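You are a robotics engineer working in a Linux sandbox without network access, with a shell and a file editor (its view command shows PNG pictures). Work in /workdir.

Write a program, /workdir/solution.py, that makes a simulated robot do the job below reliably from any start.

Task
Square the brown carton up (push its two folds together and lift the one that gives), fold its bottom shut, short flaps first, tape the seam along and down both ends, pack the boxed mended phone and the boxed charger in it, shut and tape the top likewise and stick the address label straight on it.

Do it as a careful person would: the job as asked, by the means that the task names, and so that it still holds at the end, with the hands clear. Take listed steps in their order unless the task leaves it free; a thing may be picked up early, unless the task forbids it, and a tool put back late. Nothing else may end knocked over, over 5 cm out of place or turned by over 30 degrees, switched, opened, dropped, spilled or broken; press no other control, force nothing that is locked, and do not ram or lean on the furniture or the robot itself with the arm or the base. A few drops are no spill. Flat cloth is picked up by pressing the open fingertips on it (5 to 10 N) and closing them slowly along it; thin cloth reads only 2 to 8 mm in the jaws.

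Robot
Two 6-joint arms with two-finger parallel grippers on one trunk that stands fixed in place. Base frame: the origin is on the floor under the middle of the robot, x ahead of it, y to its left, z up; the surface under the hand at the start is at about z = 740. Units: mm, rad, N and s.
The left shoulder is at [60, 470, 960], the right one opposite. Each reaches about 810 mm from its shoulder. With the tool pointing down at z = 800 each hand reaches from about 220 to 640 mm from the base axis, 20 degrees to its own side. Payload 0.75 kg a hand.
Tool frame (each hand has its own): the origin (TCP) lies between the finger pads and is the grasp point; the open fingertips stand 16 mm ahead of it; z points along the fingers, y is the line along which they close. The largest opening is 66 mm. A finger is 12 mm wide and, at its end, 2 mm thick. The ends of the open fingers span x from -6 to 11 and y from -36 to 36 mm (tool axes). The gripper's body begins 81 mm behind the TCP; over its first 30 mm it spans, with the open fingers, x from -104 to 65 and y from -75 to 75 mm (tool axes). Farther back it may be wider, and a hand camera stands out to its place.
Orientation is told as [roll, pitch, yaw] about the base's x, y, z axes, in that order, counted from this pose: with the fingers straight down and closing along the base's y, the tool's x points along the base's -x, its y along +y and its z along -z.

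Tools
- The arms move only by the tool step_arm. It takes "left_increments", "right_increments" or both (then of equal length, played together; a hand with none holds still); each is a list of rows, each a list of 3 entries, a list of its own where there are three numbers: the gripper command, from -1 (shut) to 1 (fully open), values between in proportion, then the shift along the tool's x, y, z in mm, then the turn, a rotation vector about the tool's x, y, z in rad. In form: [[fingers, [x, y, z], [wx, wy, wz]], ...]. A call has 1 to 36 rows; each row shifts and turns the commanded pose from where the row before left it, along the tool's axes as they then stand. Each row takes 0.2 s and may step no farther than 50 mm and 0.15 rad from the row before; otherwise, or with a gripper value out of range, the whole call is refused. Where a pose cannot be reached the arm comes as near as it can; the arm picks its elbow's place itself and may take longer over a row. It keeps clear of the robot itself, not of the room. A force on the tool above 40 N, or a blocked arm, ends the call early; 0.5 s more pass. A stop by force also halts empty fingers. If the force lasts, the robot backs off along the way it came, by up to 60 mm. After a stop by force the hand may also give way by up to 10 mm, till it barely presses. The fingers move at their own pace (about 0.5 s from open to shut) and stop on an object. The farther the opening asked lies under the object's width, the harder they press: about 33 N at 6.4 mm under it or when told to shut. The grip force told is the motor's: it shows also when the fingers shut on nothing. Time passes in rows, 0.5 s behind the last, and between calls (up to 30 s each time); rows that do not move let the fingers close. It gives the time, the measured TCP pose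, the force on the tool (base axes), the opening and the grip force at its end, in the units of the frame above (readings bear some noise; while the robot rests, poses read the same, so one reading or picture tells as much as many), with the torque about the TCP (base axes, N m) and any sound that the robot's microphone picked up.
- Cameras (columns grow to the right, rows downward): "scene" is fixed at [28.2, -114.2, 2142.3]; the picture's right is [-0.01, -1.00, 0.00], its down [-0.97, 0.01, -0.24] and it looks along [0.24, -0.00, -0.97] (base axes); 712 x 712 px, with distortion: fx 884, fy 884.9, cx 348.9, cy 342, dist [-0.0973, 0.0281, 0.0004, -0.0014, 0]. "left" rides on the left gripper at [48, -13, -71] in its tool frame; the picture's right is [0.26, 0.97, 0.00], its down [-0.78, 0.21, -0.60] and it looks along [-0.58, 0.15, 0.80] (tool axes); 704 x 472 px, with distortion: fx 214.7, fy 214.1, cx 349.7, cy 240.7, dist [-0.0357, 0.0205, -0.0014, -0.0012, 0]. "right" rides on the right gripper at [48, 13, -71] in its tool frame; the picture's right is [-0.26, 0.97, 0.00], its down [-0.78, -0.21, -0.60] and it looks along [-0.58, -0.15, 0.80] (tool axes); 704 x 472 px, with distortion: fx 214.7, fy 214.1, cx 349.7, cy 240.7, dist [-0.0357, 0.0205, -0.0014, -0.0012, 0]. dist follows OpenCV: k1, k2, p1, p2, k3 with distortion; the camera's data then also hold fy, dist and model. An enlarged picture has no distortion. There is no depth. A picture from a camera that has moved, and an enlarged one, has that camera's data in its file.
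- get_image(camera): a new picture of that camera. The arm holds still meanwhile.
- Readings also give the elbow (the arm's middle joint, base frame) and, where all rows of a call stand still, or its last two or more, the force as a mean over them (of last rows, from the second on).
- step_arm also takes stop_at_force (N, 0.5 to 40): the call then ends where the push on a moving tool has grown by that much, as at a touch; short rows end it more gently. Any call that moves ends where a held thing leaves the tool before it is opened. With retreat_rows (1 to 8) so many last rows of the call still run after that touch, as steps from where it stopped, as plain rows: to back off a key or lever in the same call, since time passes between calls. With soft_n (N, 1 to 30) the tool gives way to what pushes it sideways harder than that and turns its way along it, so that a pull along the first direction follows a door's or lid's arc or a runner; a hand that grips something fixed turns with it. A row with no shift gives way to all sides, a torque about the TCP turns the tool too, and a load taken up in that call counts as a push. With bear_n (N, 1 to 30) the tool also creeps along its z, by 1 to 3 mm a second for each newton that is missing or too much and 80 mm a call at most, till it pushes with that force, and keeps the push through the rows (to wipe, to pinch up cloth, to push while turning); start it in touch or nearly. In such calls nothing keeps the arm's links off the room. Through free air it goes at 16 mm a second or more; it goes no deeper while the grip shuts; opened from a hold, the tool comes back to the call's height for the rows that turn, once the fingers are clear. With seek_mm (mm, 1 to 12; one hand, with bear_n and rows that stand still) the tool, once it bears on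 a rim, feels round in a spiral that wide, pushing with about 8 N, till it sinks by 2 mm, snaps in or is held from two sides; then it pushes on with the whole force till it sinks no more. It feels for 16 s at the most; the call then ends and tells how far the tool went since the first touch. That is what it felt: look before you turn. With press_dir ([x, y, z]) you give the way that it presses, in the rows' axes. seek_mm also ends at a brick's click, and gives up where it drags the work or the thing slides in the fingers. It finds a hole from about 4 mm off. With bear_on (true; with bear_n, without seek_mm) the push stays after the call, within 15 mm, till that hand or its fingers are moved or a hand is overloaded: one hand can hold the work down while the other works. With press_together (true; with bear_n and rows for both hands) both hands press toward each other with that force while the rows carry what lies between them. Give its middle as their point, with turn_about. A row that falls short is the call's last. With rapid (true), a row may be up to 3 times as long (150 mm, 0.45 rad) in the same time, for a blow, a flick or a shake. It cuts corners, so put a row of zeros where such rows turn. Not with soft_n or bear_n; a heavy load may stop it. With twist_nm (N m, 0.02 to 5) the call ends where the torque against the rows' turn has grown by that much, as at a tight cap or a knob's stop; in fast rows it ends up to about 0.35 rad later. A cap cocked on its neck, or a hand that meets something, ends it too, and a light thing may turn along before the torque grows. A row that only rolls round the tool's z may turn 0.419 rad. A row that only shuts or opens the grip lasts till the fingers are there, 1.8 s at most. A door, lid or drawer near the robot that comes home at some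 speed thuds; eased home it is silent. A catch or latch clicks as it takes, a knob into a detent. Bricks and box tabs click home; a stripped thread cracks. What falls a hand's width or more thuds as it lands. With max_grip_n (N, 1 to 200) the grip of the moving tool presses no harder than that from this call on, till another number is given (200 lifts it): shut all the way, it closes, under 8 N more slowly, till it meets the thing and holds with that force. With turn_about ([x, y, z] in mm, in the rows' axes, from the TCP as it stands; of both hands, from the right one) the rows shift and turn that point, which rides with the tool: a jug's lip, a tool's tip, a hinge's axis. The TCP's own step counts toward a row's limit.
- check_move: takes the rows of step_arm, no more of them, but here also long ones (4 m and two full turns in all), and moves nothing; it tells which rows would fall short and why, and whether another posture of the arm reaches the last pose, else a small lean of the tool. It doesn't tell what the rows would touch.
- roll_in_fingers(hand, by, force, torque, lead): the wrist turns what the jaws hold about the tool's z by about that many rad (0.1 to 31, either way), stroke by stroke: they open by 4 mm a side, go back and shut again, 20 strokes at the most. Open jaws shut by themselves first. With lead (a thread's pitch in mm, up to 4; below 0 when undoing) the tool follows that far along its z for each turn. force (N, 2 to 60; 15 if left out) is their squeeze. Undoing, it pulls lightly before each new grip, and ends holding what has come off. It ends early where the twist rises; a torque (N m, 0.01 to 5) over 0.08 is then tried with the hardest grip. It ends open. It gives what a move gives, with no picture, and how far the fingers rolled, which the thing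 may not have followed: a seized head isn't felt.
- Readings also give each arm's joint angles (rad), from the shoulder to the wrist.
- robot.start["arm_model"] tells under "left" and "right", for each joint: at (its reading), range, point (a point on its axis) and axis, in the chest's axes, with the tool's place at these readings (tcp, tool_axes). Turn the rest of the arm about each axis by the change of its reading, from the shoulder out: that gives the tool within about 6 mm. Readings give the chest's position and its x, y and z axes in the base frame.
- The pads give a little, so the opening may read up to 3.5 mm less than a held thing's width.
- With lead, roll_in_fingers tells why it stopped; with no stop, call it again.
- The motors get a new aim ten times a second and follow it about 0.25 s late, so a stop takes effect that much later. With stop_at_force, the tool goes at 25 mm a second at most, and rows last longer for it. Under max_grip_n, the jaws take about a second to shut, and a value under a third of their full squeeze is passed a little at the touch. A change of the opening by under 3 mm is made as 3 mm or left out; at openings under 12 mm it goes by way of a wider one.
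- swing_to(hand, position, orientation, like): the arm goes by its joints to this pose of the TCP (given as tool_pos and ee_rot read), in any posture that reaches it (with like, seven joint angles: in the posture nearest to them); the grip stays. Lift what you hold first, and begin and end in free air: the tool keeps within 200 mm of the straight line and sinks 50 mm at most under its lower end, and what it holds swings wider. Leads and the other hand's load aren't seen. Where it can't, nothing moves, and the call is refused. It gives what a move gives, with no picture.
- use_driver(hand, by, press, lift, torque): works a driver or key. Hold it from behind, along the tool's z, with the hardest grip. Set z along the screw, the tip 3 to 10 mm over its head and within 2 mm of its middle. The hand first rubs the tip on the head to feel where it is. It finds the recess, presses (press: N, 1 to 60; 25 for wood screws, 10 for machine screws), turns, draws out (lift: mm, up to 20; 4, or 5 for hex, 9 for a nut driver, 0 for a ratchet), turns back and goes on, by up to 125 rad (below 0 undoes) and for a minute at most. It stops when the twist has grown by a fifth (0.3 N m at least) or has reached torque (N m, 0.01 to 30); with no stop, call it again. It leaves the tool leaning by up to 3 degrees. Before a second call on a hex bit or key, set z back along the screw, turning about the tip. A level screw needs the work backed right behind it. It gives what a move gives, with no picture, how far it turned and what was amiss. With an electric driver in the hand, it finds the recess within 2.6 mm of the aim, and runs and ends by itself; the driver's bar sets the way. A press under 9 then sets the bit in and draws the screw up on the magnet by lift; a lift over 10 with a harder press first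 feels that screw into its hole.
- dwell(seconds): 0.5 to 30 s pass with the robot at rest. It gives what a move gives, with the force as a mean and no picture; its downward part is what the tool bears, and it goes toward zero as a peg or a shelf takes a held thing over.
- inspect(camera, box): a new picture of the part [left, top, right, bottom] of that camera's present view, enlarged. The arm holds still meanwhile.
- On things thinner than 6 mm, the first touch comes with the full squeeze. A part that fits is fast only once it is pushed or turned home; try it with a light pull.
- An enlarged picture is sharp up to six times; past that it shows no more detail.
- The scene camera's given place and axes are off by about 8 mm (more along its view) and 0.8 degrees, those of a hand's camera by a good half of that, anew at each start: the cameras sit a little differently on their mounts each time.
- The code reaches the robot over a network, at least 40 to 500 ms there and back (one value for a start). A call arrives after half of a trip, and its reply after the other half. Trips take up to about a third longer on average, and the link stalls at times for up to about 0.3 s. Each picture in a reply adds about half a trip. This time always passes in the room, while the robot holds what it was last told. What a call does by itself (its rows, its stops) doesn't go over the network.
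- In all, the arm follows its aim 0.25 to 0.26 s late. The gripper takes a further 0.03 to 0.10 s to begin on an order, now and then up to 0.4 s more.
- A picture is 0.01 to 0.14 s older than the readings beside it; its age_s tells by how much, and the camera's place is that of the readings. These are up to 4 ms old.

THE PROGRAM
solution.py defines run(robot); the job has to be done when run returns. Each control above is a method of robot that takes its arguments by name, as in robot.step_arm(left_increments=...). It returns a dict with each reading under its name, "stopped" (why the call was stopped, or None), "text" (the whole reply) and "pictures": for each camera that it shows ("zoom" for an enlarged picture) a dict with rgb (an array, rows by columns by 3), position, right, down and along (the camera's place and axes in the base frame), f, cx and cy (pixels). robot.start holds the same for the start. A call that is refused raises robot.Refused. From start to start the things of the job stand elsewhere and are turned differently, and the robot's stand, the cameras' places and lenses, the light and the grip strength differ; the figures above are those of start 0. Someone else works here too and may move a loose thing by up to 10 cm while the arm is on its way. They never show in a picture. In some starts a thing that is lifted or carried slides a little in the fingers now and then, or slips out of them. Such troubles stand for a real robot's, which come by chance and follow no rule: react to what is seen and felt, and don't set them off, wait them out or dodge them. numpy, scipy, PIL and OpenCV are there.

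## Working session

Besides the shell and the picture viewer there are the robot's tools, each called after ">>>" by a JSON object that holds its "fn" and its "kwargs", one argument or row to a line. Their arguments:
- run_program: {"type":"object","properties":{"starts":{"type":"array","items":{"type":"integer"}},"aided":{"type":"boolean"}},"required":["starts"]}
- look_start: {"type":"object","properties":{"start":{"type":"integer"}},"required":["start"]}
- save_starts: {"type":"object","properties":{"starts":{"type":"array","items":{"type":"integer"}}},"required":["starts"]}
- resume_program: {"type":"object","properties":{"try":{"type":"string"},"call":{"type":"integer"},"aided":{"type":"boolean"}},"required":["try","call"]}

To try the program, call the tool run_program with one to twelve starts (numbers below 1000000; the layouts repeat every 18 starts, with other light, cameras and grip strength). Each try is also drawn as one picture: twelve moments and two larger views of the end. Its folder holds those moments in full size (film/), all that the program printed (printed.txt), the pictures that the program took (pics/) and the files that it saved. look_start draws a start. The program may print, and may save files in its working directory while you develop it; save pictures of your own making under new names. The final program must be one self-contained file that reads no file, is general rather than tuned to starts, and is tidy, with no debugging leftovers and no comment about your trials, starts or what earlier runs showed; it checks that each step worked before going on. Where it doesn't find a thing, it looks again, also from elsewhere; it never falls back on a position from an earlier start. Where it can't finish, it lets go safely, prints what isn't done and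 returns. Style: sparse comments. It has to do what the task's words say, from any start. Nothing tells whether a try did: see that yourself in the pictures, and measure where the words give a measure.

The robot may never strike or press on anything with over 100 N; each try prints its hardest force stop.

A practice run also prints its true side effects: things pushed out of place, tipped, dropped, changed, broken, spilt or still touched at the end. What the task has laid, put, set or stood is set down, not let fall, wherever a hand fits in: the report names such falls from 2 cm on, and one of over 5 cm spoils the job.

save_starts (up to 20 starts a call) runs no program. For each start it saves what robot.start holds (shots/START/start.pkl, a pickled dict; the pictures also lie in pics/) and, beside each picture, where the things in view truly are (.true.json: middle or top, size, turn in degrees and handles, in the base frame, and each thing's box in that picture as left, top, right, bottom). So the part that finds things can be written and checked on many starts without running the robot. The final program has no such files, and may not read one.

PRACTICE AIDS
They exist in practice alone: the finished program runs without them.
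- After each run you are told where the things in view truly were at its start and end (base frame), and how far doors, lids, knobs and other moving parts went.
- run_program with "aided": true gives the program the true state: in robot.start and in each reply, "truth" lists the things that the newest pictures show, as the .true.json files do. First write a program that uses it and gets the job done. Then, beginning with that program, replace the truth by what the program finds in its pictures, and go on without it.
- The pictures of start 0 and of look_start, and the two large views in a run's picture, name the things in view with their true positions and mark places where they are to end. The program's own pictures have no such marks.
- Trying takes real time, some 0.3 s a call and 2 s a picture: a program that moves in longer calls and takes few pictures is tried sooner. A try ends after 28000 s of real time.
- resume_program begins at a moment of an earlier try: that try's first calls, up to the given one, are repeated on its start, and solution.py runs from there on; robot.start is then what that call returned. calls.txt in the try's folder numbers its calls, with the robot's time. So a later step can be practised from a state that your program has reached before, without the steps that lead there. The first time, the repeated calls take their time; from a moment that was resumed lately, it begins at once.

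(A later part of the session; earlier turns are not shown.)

View /workdir/pics/m.png

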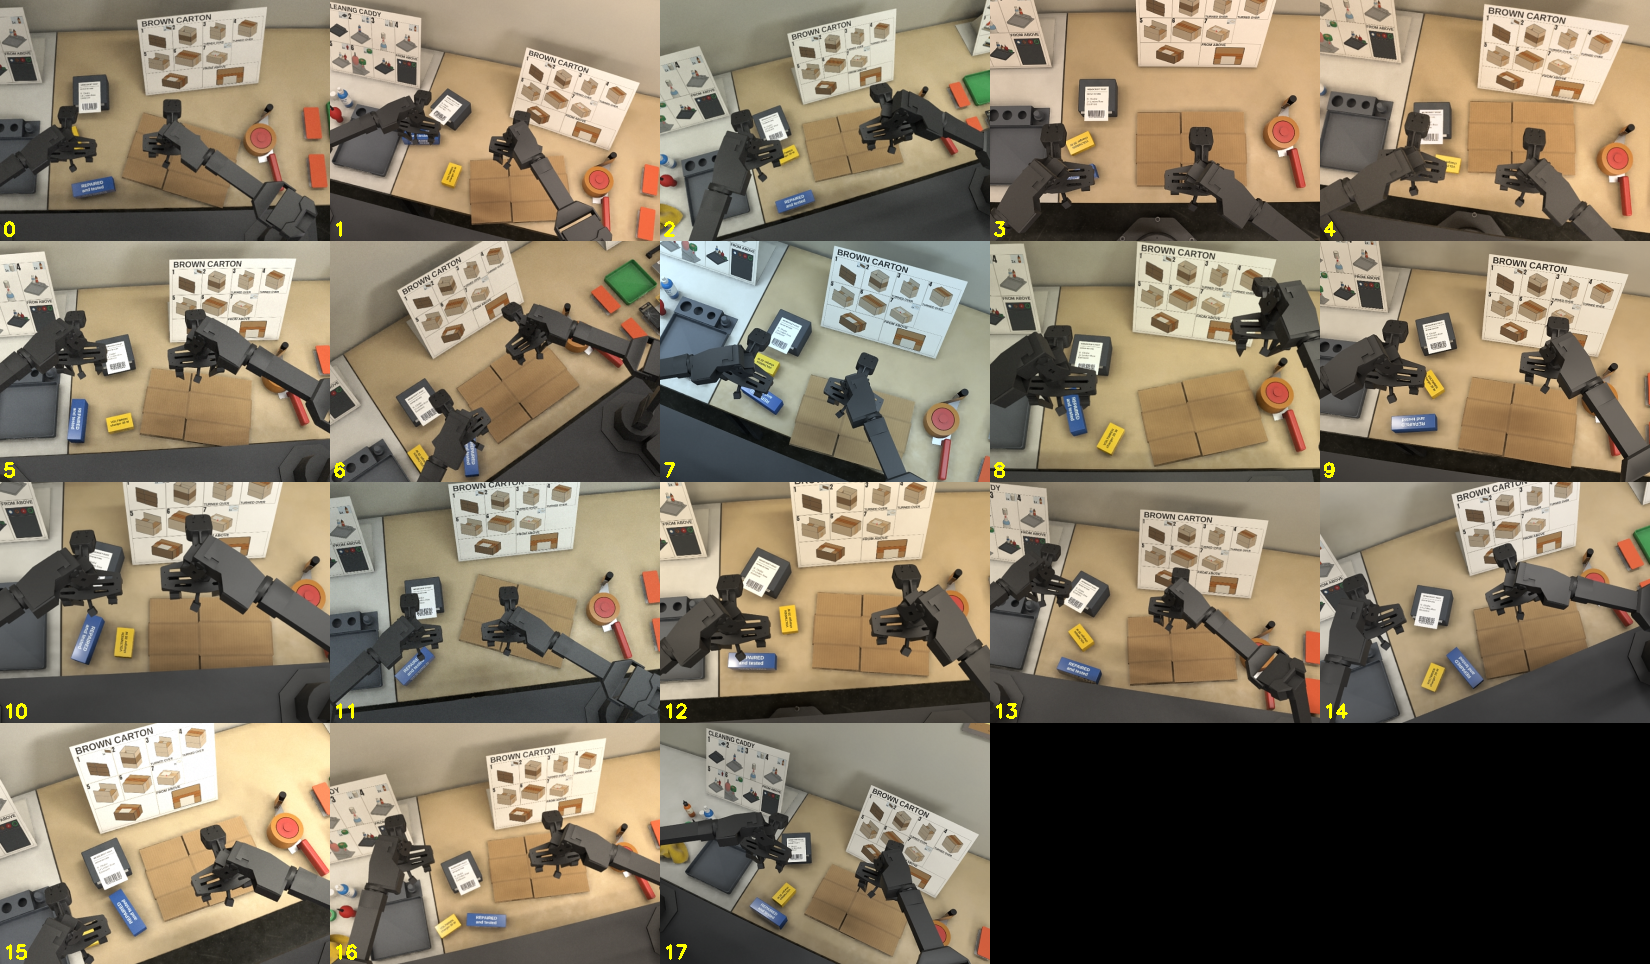

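```bash
cd /workdir && ls -la . src dev && wc -l src/*.py && cat src/a_base.py
```

```text
.:
total 180
drwxr-xr-x  9 agent agent   4096 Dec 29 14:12 .
drwxr-xr-x 22 root  root    4096 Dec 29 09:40 ..
drwxr-xr-x  2 agent agent   4096 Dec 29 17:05 __pycache__
-rwxr-xr-x  1 agent agent    565 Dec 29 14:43 b.sh
drwxr-xr-x  2 agent agent   4096 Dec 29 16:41 dev
-rw-r--r--  1 agent agent    649 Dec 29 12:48 mont.py
drwxr-xr-x  2 agent agent   4096 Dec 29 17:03 pics
drwxr-xr-x 95 agent agent   4096 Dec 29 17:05 runs
drwxr-xr-x 20 agent agent   4096 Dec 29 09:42 shots
-rw-r--r--  1 agent agent 123091 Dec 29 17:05 solution.py
drwxr-xr-x  2 agent agent   4096 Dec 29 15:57 src
drwxr-xr-x  3 agent agent   4096 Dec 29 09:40 start0

dev:
total 264
drwxr-xr-x 2 agent agent  4096 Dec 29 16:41 .
drwxr-xr-x 9 agent agent  4096 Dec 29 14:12 ..
-rw-r--r-- 1 agent agent  4312 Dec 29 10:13 cal.py
-rw-r--r-- 1 agent agent  3497 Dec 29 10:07 design.py
-rw-r--r-- 1 agent agent  1936 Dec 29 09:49 e1.py
-rw-r--r-- 1 agent agent   972 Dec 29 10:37 e10.py
-rw-r--r-- 1 agent agent   646 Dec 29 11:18 e11.py
-rw-r--r-- 1 agent agent  2443 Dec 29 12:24 e12.py
-rw-r--r-- 1 agent agent  4249 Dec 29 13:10 e13.py
-rw-r--r-- 1 agent agent   811 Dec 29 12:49 e14.py
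-rw-r--r-- 1 agent agent  1725 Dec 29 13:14 e15.py
-rw-r--r-- 1 agent agent  1704 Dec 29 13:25 e16.py
-rw-r--r-- 1 agent agent  3105 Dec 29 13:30 e17.py
-rw-r--r-- 1 agent agent  2745 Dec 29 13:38 e18.py
-rw-r--r-- 1 agent agent   962 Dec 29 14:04 e19.py
-rw-r--r-- 1 agent agent  1749 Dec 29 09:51 e2.py
-rw-r--r-- 1 agent agent  1368 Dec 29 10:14 e3.py
-rw-r--r-- 1 agent agent  2337 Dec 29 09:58 e4.py
-rw-r--r-- 1 agent agent   567 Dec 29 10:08 e5.py
-rw-r--r-- 1 agent agent  1063 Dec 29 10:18 e6.py
-rw-r--r-- 1 agent agent  1507 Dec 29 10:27 e7.py
-rw-r--r-- 1 agent agent  1258 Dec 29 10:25 e8.py
-rw-r--r-- 1 agent agent  1606 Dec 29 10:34 e9.py
-rw-r--r-- 1 agent agent  4439 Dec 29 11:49 fake.py
-rw-r--r-- 1 agent agent  3296 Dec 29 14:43 fake2.py
-rw-r--r-- 1 agent agent  1311 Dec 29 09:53 fit1.py
-rw-r--r-- 1 agent agent  1102 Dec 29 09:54 fit2.py
-rw-r--r-- 1 agent agent  1391 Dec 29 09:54 fit3.py
-rw-r--r-- 1 agent agent  1614 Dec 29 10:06 fit4.py
-rw-r--r-- 1 agent agent  1265 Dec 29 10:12 fit5.py
-rw-r--r-- 1 agent agent  1461 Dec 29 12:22 geo.py
-rw-r--r-- 1 agent agent  1414 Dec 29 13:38 geo2.py
-rw-r--r-- 1 agent agent   994 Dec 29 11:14 h.py
-rw-r--r-- 1 agent agent 10057 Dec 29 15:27 harness.py
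-rw-r--r-- 1 agent agent  1084 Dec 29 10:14 known.py
-rw-r--r-- 1 agent agent  1653 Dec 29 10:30 lay.py
-rw-r--r-- 1 agent agent  2107 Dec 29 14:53 layouts.py
-rw-r--r-- 1 agent agent  2035 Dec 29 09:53 lib0.py
-rw-r--r-- 1 agent agent 10740 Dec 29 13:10 lib1.py
-rw-r--r-- 1 agent agent   804 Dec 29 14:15 load.py
-rw-r--r-- 1 agent agent   399 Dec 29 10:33 off.py
-rw-r--r-- 1 agent agent  3858 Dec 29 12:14 plan.py
-rw-r--r-- 1 agent agent  1706 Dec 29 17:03 rec.py
-rw-r--r-- 1 agent agent  3909 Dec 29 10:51 s1.py
-rw-r--r-- 1 agent agent  1593 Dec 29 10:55 s2.py
-rw-r--r-- 1 agent agent  2953 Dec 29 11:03 s3.py
-rw-r--r-- 1 agent agent  2325 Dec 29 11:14 s4.py
-rw-r--r-- 1 agent agent  2039 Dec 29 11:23 s5.py
-rw-r--r-- 1 agent agent  1566 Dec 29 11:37 s6.py
-rw-r--r-- 1 agent agent  1849 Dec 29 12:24 s7.py
-rw-r--r-- 1 agent agent  3203 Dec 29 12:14 s8.py
-rw-r--r-- 1 agent agent   310 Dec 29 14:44 sub.py
-rw-r--r-- 1 agent agent   789 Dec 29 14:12 survey.py
-rw-r--r-- 1 agent agent   280 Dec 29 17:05 t1.py
-rw-r--r-- 1 agent agent  1076 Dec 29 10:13 t_cal.py
-rw-r--r-- 1 agent agent  3434 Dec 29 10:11 t_cal2.py
-rw-r--r-- 1 agent agent   841 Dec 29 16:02 tapelog.py
-rw-r--r-- 1 agent agent  1613 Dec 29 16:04 x1.py
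-rw-r--r-- 1 agent agent  1730 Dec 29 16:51 x2.py

src:
total 108
drwxr-xr-x 2 agent agent  4096 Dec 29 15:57 .
drwxr-xr-x 9 agent agent  4096 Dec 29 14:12 ..
-rw-r--r-- 1 agent agent 20596 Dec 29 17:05 a_base.py
-rw-r--r-- 1 agent agent  8650 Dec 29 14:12 b_cal.py
-rw-r--r-- 1 agent agent 12771 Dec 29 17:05 c_things.py
-rw-r--r-- 1 agent agent 10397 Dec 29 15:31 d_plan.py
-rw-r--r-- 1 agent agent  7948 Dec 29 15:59 e_fit.py
-rw-r--r-- 1 agent agent  1392 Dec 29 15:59 f_sight.py
-rw-r--r-- 1 agent agent 23294 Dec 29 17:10 g_job.py
  488 src/a_base.py
  165 src/b_cal.py
  266 src/c_things.py
  188 src/d_plan.py
  149 src/e_fit.py
   27 src/f_sight.py
  507 src/g_job.py
 1790 total
"""Erect, tape, pack and label the brown carton. Units: mm, N, degrees (joints: rad)."""
from collections import namedtuple
from contextlib import suppress
from itertools import product

import cv2
import numpy as np
from scipy.spatial.transform import Rotation


class Failed(Exception):
    """A step did not work."""


class Refused(Failed):
    """The robot did not begin a move."""


# ---------------------------------------------------------------- geometry

X, Y, Z = np.eye(3)
ZERO = np.zeros(3)
TABLE = 740.0
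TIP = 16.0

Pose = namedtuple('Pose', 'p R grip push', defaults=(None, ZERO))
Box = namedtuple('Box', 'centre R half')


def vec(*a):
    return np.array(a, float)


def norm(v):
    return np.linalg.norm(v, axis=-1)


def unit(v):
    return v / norm(v)[..., None]


def cos_sin(deg):
    return np.cos(np.radians(deg)), np.sin(np.radians(deg))


def heading(deg):
    return vec(*cos_sin(deg), 0)


def azimuth(v):
    return np.degrees(np.arctan2(v[1], v[0]))


def wrap(a, period=360):
    return (a + period / 2) % period - period / 2


def across(v):
    return vec(-v[1], v[0], 0)


def from_rotvec(w):
    return cv2.Rodrigues(np.array(w, float))[0]


def rotvec(R):
    return Rotation.from_matrix(R).as_rotvec()


def turn(axis, deg):
    return from_rotvec(axis * np.radians(deg))


def lean(towards, deg):
    c, s = cos_sin(deg)
    return towards * s - Z * c


def hand(along, closing, mount):
    """Tool axes from the fingers' direction, their closing line and the side of the mount."""
    z = unit(along)
    y = unit(closing - z * (closing @ z))
    x = vec(y[1] * z[2] - y[2] * z[1], y[2] * z[0] - y[0] * z[2], y[0] * z[1] - y[1] * z[0])
    sign = 1 if x @ mount < 0 else -1
    return np.array([x * sign, y * sign, z]).T


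def tip(point, R, grip=None, push=ZERO):
    return Pose(point - R[:, 2] * TIP, R, grip, push)


def moved(pose, shift):
    return Pose(pose.p + shift, pose.R, pose.grip)


def flat_box(x, y, az, length, width, top):
    return Box(vec(x, y, (TABLE + top) / 2), turn(Z, az), vec(length, width, top - TABLE) / 2)


def gaps_to(boxes, balls):
    """Least distance of balls (..., n, 4) to each box."""
    out = []
    for box in boxes:
        d = np.abs((balls[..., :3] - box.centre) @ box.R) - box.half
        out.append((norm(np.maximum(d, 0)) + np.minimum(d.max(-1), 0) - balls[..., 3]).min(-1))
    return np.stack(out, -1)


# -------------------------------------------------------------- kinematics

SIDES = ('left', 'right')
SHOULDER = {'left': vec(60, 470, 960), 'right': vec(60, -470, 960)}
JOINTS = [0, 1, 3, 4, 5, 6]
JOINT_SIGN = {'left': vec(-1, 1, 1, -1, 1, -1), 'right': np.ones(6)}
LOW = vec(-3.054, -1.815, 0.36, -3.054, -1.832, -3.054)
HIGH = vec(3.054, 1.221, 3.106, 3.054, 2.199, 3.054)
UPPER_ARM, FOREARM, HAND = vec(59.55, 0, 300), 300.0, 199.8
DOWN = np.diag([-1.0, 1, -1])


def spin(axis, angle):
    i, j = (axis + 1) % 3, (axis + 2) % 3
    R = np.zeros(np.shape(angle) + (3, 3))
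    R[..., axis, axis] = 1
    R[..., i, i] = R[..., j, j] = np.cos(angle)
    R[..., j, i] = np.sin(angle)
    R[..., i, j] = -R[..., j, i]
    return R


def chain(side, q):
    """Tool place and axes, elbow, wrist and joint axes."""
    frames = [spin(2, q[..., 0])]
    for k, axis in enumerate((1, 1, 2, 1, 2), 1):
        frames.append(frames[-1] @ spin(axis, q[..., k]))
    elbow = SHOULDER[side] + frames[1] @ UPPER_ARM
    wrist = elbow + frames[2][..., 2] * FOREARM
    axes = [R[..., k] for R, k in zip(frames, (2, 1, 1, 2, 1, 2))]
    return wrist + axes[5] * HAND, frames[5], elbow, wrist, axes


def forward(side, q):
    return chain(side, q)[:2]


def inverse(side, p, R):
    """Joint angles for both wrist postures; out of reach, the elbow is stretched."""
    w = p - R[..., 2] * HAND - SHOULDER[side]
    upper, offset = norm(UPPER_ARM), np.arctan2(UPPER_ARM[0], UPPER_ARM[2])
    bend = np.arccos(np.clip((norm(w) ** 2 - upper ** 2 - FOREARM ** 2) / (2 * upper * FOREARM), -1, 1))
    q0 = np.arctan2(w[..., 1], w[..., 0])
    q1 = (np.arctan2(norm(w[..., :2]), w[..., 2]) - offset
          - np.arctan2(FOREARM * np.sin(bend), upper + FOREARM * np.cos(bend)))
    M = np.swapaxes(spin(2, q0) @ spin(1, q1 + bend + offset), -1, -2) @ R
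    q = np.stack([q0, q1, bend + offset, np.arctan2(M[..., 1, 2], M[..., 0, 2]),
                  np.arccos(np.clip(M[..., 2, 2], -1, 1)), np.arctan2(M[..., 2, 1], -M[..., 2, 0])], -1)
    return np.array([q, wrap(q * vec(1, 1, 1, 1, -1, 1) + vec(0, 0, 0, 1, 0, 1) * np.pi, 2 * np.pi)])


def nearest(postures, near):
    postures = near + wrap(postures - near, 2 * np.pi)
    return postures[np.abs(postures - near).sum(1).argmin()]


def joint_margin(q):
    return np.minimum(np.minimum(q - LOW, HIGH - q).min(-1), np.abs(q[..., 4]) + 0.1)


def joint_torques(side, q, weight=0.0, push=ZERO, point=ZERO):
    """Torques from the links' own weight, and from a load and a push at a point of the tool."""
    p, R, elbow, wrist, axes = chain(side, q)
    axes = np.array(axes)
    pivots = np.array([SHOULDER[side]] * 2 + [elbow] + [wrist] * 3)

    def torque(place, force):
        return (np.cross(place - pivots, force) * axes).sum(1) / 1000

    links = ((7.85, (SHOULDER[side] + elbow) / 2, 2), (8.83, (elbow + wrist) / 2, 3), (8.83, wrist + R[:, 2] * 90, 6))
    own = sum(torque(place, -Z * n) * (np.arange(6) < carriers) for n, place, carriers in links)
    return own, torque(p + R @ point * 0.38, -Z * weight) + torque(p + R @ point, -push)


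def sag(side, q, *load):
    """Where the soft joints come to rest off their aim, after falling and after rising."""
    own, extra = joint_torques(side, q, *load)
    return (vec(36, 154, 50, 60, 70, 50) + own * vec(0, 35, 28, 120, 65, 0) + extra * vec(40, 75, 50, 90, 100, 100)) / 1e4, \
        (-vec(34, 85, 133, 40, 50, 50) + own * vec(0, 15, 30, 110, 60, 0) + extra * vec(40, 20, 30, 120, 100, 100)) / 1e4


def hand_balls(gap):
    fingers = [(0, s * (gap / 2 + y), z, r) for s in (-1, 1)
               for y, z, r in ((1, 10, 7), (5, -5, 12), (9, -25, 19), (13, -50, 27))]
    rail = [(0, y, -88, 24) for y in (-58, -30, 0, 30, 58)]
    rest = [(42, 0, -84, 30), (-87, 0, -116, 38), (-45, 0, -120, 32)] + [(0, 0, z, 42) for z in (-125, -160, -200)]
    return np.array(fingers + rail + rest, float)


class Arm:
    """One arm: its calibration, its readings and what it was last told."""

    def __init__(self, side):
        self.side = side
        self.offsets, self.shift = np.zeros(6), ZERO
        self.rising = np.full(6, 0.5)
        self.empty()

    def empty(self):
        self.weight, self.point, self.load = 0.0, Z * TIP, None

    def read(self, reply):
        def value(name):
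            return np.array(reply[f'{self.side}_{name}'], float)

        self.told = value('tool_pos'), Rotation.from_euler('xyz', value('ee_rot')).as_matrix() @ DOWN
        self.q = nearest(inverse(self.side, *self.told), value('joint angles')[JOINTS] * JOINT_SIGN[self.side])
        self.p, self.R = self.forward(self.q)
        self.force, self.torque, self.gap = value('contact_force'), value('ft_torque'), float(value('finger_gap'))

    def forward(self, q):
        p, R = forward(self.side, q + self.offsets)
        return p + self.shift, R

    def inverse(self, pose, near):
        return nearest(inverse(self.side, pose.p - self.shift, pose.R) - self.offsets, near)

    def along(self, way):
        """Joint angles along a way, for both wrist postures."""
        q = inverse(self.side, np.array([w.p for w in way]) - self.shift, np.array([w.R for w in way]))
        return np.unwrap(q - self.offsets, axis=1)

    def balls(self, q, grip=None, load=None):
        p, R, elbow, wrist, _ = chain(self.side, q + self.offsets)
        own = hand_balls(33 * ((self.aim.grip if grip is None else grip) + 1))
        if load is not None:
            own = np.vstack([hand_balls(45), load])
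        t = np.linspace(0, 0.86, 7)[:, None]
        elbow, wrist = elbow[..., None, :], wrist[..., None, :]
        centres = np.concatenate([own[:, :3] @ np.swapaxes(R, -1, -2) + p[..., None, :], elbow + (wrist - elbow) * t,
                                  elbow + (SHOULDER[self.side] - elbow) * t[1:5]], -2) + self.shift
        radii = np.r_[own[:, 3], [38] * 7, [45] * 4]
        return np.concatenate([centres, np.broadcast_to(radii[:, None], centres.shape[:-1] + (1,))], -1)

    def strain(self, q):
        """The torque on the shoulder, which gives way at about 12.5 N m."""
        p, R, elbow, wrist, axes = chain(self.side, q)
        places = zip((3.92, 8.34, 4.41, 8.83, self.weight), (SHOULDER[self.side], elbow, wrist, wrist + R[..., 2] * 90, p))
        return (np.cross(sum(n * (place - SHOULDER[self.side]) for n, place in places), -Z) * axes[1]).sum(-1) / 1000

    def lag(self):
        """How far the working point is from where it was sent."""
        return self.p + self.R @ self.point - self.aim.p - self.aim.R @ self.point


# ------------------------------------------------------------------ motion

PARK = {'left': vec(0.55, -0.8, 2.0, 0, 1.5, 0), 'right': vec(-0.55, -0.8, 2.0, 0, 1.5, 0)}
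LEVER = vec(550, 500, 400, 150, 220, 110)
PLATFORM = Box(vec(-200, 0, 783), np.eye(3), vec(377, 700, 50))
TABLE_TOP = Box(vec(500, 0, TABLE - 100), np.eye(3), vec(900, 1500, 100))


class Rig:
    """Moves the arms, making up for the give in their joints and keeping them off known things."""

    def __init__(self, robot):
        self.robot = robot
        self.arm = {side: Arm(side) for side in SIDES}
        self.boxes, self.hull = {'platform': PLATFORM}, TABLE_TOP
        self.heard = ''
        self.read(robot.start)
        for arm in self.arm.values():
            arm.command, arm.aim, arm.q_aim = arm.told, Pose(arm.p, arm.R, 1.0), arm.q

    def read(self, reply):
        if 'left_tool_pos' in reply:
            for arm in self.arm.values():
                arm.read(reply)
        self.heard += f" {reply.get('heard') or ''}"
        return reply

    def call(self, name, **arguments):
        try:
            return self.read(getattr(self.robot, name)(**arguments))
        except self.robot.Refused as refusal:
            raise Refused(f'{name} was refused: {refusal}')

    def hears(self, sound):
        """Whether the sound was heard since the last time of asking."""
        heard, self.heard = self.heard, ''
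        return sound in heard

    def dwell(self, seconds):
        self.call('dwell', seconds=seconds)

    def fingers(self, side, grip, force=200):
        arm = self.arm[side]
        arm.aim = arm.aim._replace(grip=grip)
        self.call('step_arm', max_grip_n=force, **{side + '_increments': [[grip, [0, 0, 0], [0, 0, 0]]]})
        return arm.gap

    def swing(self, side, q):
        arm = self.arm[side]
        p, R = forward(side, q)
        like = np.zeros(7)
        like[JOINTS] = q * JOINT_SIGN[side]
        reply = self.call('swing_to', hand=side, position=p.tolist(), like=like.tolist(),
                          orientation=Rotation.from_matrix(R @ DOWN).as_euler('xyz').tolist())
        arm.rising = np.clip(0.5 + (q - arm.q_aim) / 0.002, 0, 1)
        arm.command, arm.aim, arm.q_aim = (p, R), Pose(*arm.forward(q), arm.aim.grip), q
        self.check(reply, [side])

    def check(self, reply, sides):
        if reply['stopped']:
            for side in sides:
                arm = self.arm[side]
                arm.command, arm.aim, arm.q_aim = None, Pose(arm.p, arm.R, arm.aim.grip), arm.q
            raise Failed(reply['stopped'])

    def rows(self, side, path):
        """For each pose of a path: the row to send, and the arm's state after it."""
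        arm = self.arm[side]
        q, rising, (p, R) = arm.q_aim, arm.rising, arm.command
        out = []
        for pose in path:
            before, q = q, arm.inverse(pose, q)
            if (q < LOW - vec(0, 0, 0.1, 0, 0, 0)).any() or (q > HIGH).any() or np.abs(q - before).max() > 0.4:
                raise Failed(f'the {side} arm cannot reach {pose.p.round()}')
            rising = np.clip(rising + (q - before) / 0.002, 0, 1)
            after_fall, after_rise = sag(side, q, arm.weight, pose.push, arm.point)
            p_next, R_next = forward(side, q - after_fall - (after_rise - after_fall) * rising)
            shift, twist = R.T @ (p_next - p), rotvec(R.T @ R_next)
            shift, twist = shift * 49.9 / max(49.9, norm(shift)), twist * 0.1499 / max(0.1499, norm(twist))
            p, R = p + R @ shift, R @ from_rotvec(twist)
            out.append(([float(pose.grip), shift.tolist(), twist.tolist()], ((p, R), pose, q, rising)))
        return out

    def play(self, paths, **options):
        for side in paths:
            if self.arm[side].command is None:
                self.swing(side, self.arm[side].q)
        rows = {side: self.rows(side, path) for side, path in paths.items()}
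        size = 4 if any(self.arm[side].weight > 3 for side in paths) else 36
        for i in range(0, min(map(len, rows.values())), size):
            parts = {side: rows[side][i:i + size] for side in rows}
            reply = self.call('step_arm', **{side + '_increments': [row for row, _ in part]
                                             for side, part in parts.items()}, **options)
            self.check(reply, paths)
            for side, part in parts.items():
                arm = self.arm[side]
                arm.command, arm.aim, arm.q_aim, arm.rising = part[-1][1]

    def follow(self, ways, step=30, twist=0.11, **options):
        """Straight moves through each hand's poses; the hands keep in time with each other."""
        paths = {side: [self.arm[side].aim] for side in ways}
        joints = {side: self.arm[side].q_aim for side in ways}
        for goals in zip(*ways.values()):
            legs = {side: (paths[side][-1], goal) for side, goal in zip(ways, goals)}
            count = max(max(norm(b.p - a.p) / step, norm(rotvec(a.R.T @ b.R)) / twist, norm(b.push - a.push) / 4, 1)
                        for a, b in legs.values())
            for _ in range(4):
                parts = {side: between(a, b, int(np.ceil(count))) for side, (a, b) in legs.items()}
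                angles = {side: [joints[side]] for side in ways}
                for side, part in parts.items():
                    for pose in part:
                        angles[side].append(self.arm[side].inverse(pose, angles[side][-1]))
                jump = max(np.abs(np.diff(q, axis=0)).max() for q in angles.values())
                if jump < 0.2:
                    break
                count = np.ceil(count) * min(jump / 0.17, 2)
            for side in ways:
                paths[side] += parts[side]
                joints[side] = angles[side][-1]
        self.play({side: path[1:] for side, path in paths.items()}, **options)

    def go(self, side, *way, **options):
        self.follow({side: way}, **options)

    def both(self, *pairs, **options):
        self.follow(dict(zip(SIDES, zip(*pairs))), **options)

    def glide(self, goals):
        """Moves in a straight line of the joint angles."""
        for count in range(2, 200):
            t = np.linspace(0, 1, count + 1)[:, None]
            lines = {side: self.arm[side].q_aim * (1 - t) + q * t for side, q in goals.items()}
            poses = {side: self.arm[side].forward(q) for side, q in lines.items()}
            if (all(np.abs(q[1] - q[0]).max() < 0.14 for q in lines.values()) and
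                    all(norm(np.diff(p, axis=0)).max() < 38 and norm(rotvec(R[1:] @ R[:-1].transpose(0, 2, 1))).max() < 0.12
                        for p, R in poses.values())):
                break
        self.play({side: [Pose(p, R, self.arm[side].aim.grip) for p, R in zip(*poses[side])][1:] for side in goals})

    def clearance(self, side):
        arm, other = self.arm[side], self.arm[SIDES[side == 'left']]
        obstacle = other.balls(other.q_aim, load=other.load)
        boxes = [TABLE_TOP, self.hull, *self.boxes.values()]

        def gaps(q):
            balls = arm.balls(q, load=arm.load)
            apart = norm(balls[..., None, :3] - obstacle[:, :3]) - balls[..., None, 3] - obstacle[:, 3]
            return np.concatenate([gaps_to(boxes, balls), np.stack([apart.min((-1, -2)), 100 * (12 - arm.strain(q))], -1)], -1)
        return gaps

    def route(self, side, goal, margin):
        """Joint angles to pass on a free way to the goal, if there is one."""
        arm, gaps = self.arm[side], self.clearance(side)
        start = arm.q_aim
        ends = [(q, gaps(q) - 3) for q in (start, goal)]

        def free(a, b):
            q = np.linspace(a, b, int(norm((b - a) * LEVER) / 14) + 2)
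            need = np.min([gap + margin / 200 * norm((q - end) * LEVER)[:, None] for end, gap in ends], 0)
            need = np.minimum(need, margin)
            return all((gaps(q[k::4]) >= need[k::4]).all() for k in range(min(4, len(q))))

        def shortened(way):
            k = next(k for k in range(len(way) - 1, 0, -1) if k == 1 or free(way[0], way[k]))
            return [way[k]] + (shortened(way[k:]) if k < len(way) - 1 else [])

        for rise in (0, 40, 90, 140):
            poses = between(*[Pose(*arm.forward(q)) for q in (start, goal)], 4)
            way = [arm.inverse(moved(pose, Z * rise), start + (goal - start) * t)
                   for pose, t in zip([Pose(*arm.forward(start))] + poses, np.linspace(0, 1, 5))]
            way = [start] + way * (rise > 0) + [goal]
            if (not rise or joint_margin(np.array(way[1:-1])).min() > 0.05) and all(map(free, way, way[1:])):
                return shortened(way)
        random = np.random.default_rng(0)
        trees, found = ([[start]], [[goal]]), []
        for i in range(900):
            k = i % 2
            branch = trees[k][random.integers(len(trees[k]))]
            if random.random() < 0.5:
                p, R = arm.forward(branch[-1])
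                p = p + random.normal(0, 50, 3) + Z * random.uniform(0, 130) - R[:, 2] * random.uniform(0, 90)
                q = arm.inverse(Pose(p, R), branch[-1])
            else:
                q = branch[-1] + ((goal, start)[k] - branch[-1]) * random.random() + random.normal(0, 130, 6) / LEVER
            if joint_margin(q) < 0.05 or abs(q[4]) < 0.3 or not free(branch[-1], q):
                continue
            trees[k].append(branch + [q])
            other = min(trees[1 - k], key=lambda b: norm((b[-1] - q) * LEVER))
            if free(q, other[-1]):
                found.append((branch + [q] + other[::-1])[::1 - 2 * k])
            if len(found) > 2 or found and i > 200:
                break
        return found and shortened(min(found, key=lambda w: norm(np.diff(w, axis=0) * LEVER).sum()))

    def travel(self, side, goal):
        arm = self.arm[side]
        if arm.command is not None and np.abs(goal - arm.q_aim).max() < 1e-3:
            return
        way = self.route(side, goal, 30) or self.route(side, goal, 15) or self.route(side, goal, 4)
        if not way:
            raise Failed(f'no free way for the {side} arm')
        for q in way:
            a = arm.q_aim
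            if a[4] * q[4] < 0:  # rows cannot take the wrist through its stretched pose
                before, after = np.clip(sorted((vec(-0.25, 0.25) - a[4]) / (q[4] - a[4])), 0, 1)
                if before > 0:
                    self.glide({side: a + (q - a) * before})
                self.swing(side, a + (q - a) * after)
            self.glide({side: q})
        with suppress(Refused):  # brings the robot's own aim back in line with ours
            self.swing(side, goal)

    def enter(self, side, way):
        """Goes to a way's first pose, in a posture from which all of the way is in reach."""
        arm = self.arm[side]
        q = max(arm.along(way), key=lambda q: min(joint_margin(q).min(), 0.25) - 0.01 * np.abs(q[0] - arm.q_aim).sum())
        if joint_margin(q).min() < -0.05:
            raise Failed(f'the {side} arm cannot reach')
        if way[0].grip is not None and way[0].grip != arm.aim.grip and arm.load is None:
            self.fingers(side, way[0].grip)
        self.travel(side, q[0])

    def enter_both(self, pairs):
        for side, way in zip(SIDES, zip(*pairs)):
            self.enter(side, way)

    def park(self, *sides):
        for side in sides or SIDES:
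            self.travel(side, PARK[side])


def between(a, b, count):
    twist = rotvec(a.R.T @ b.R)
    return [Pose(a.p + (b.p - a.p) * t, a.R @ from_rotvec(twist * t), a.grip if b.grip is None else b.grip,
                 a.push + (b.push - a.push) * t) for t in np.arange(1, count + 1) / count]
```

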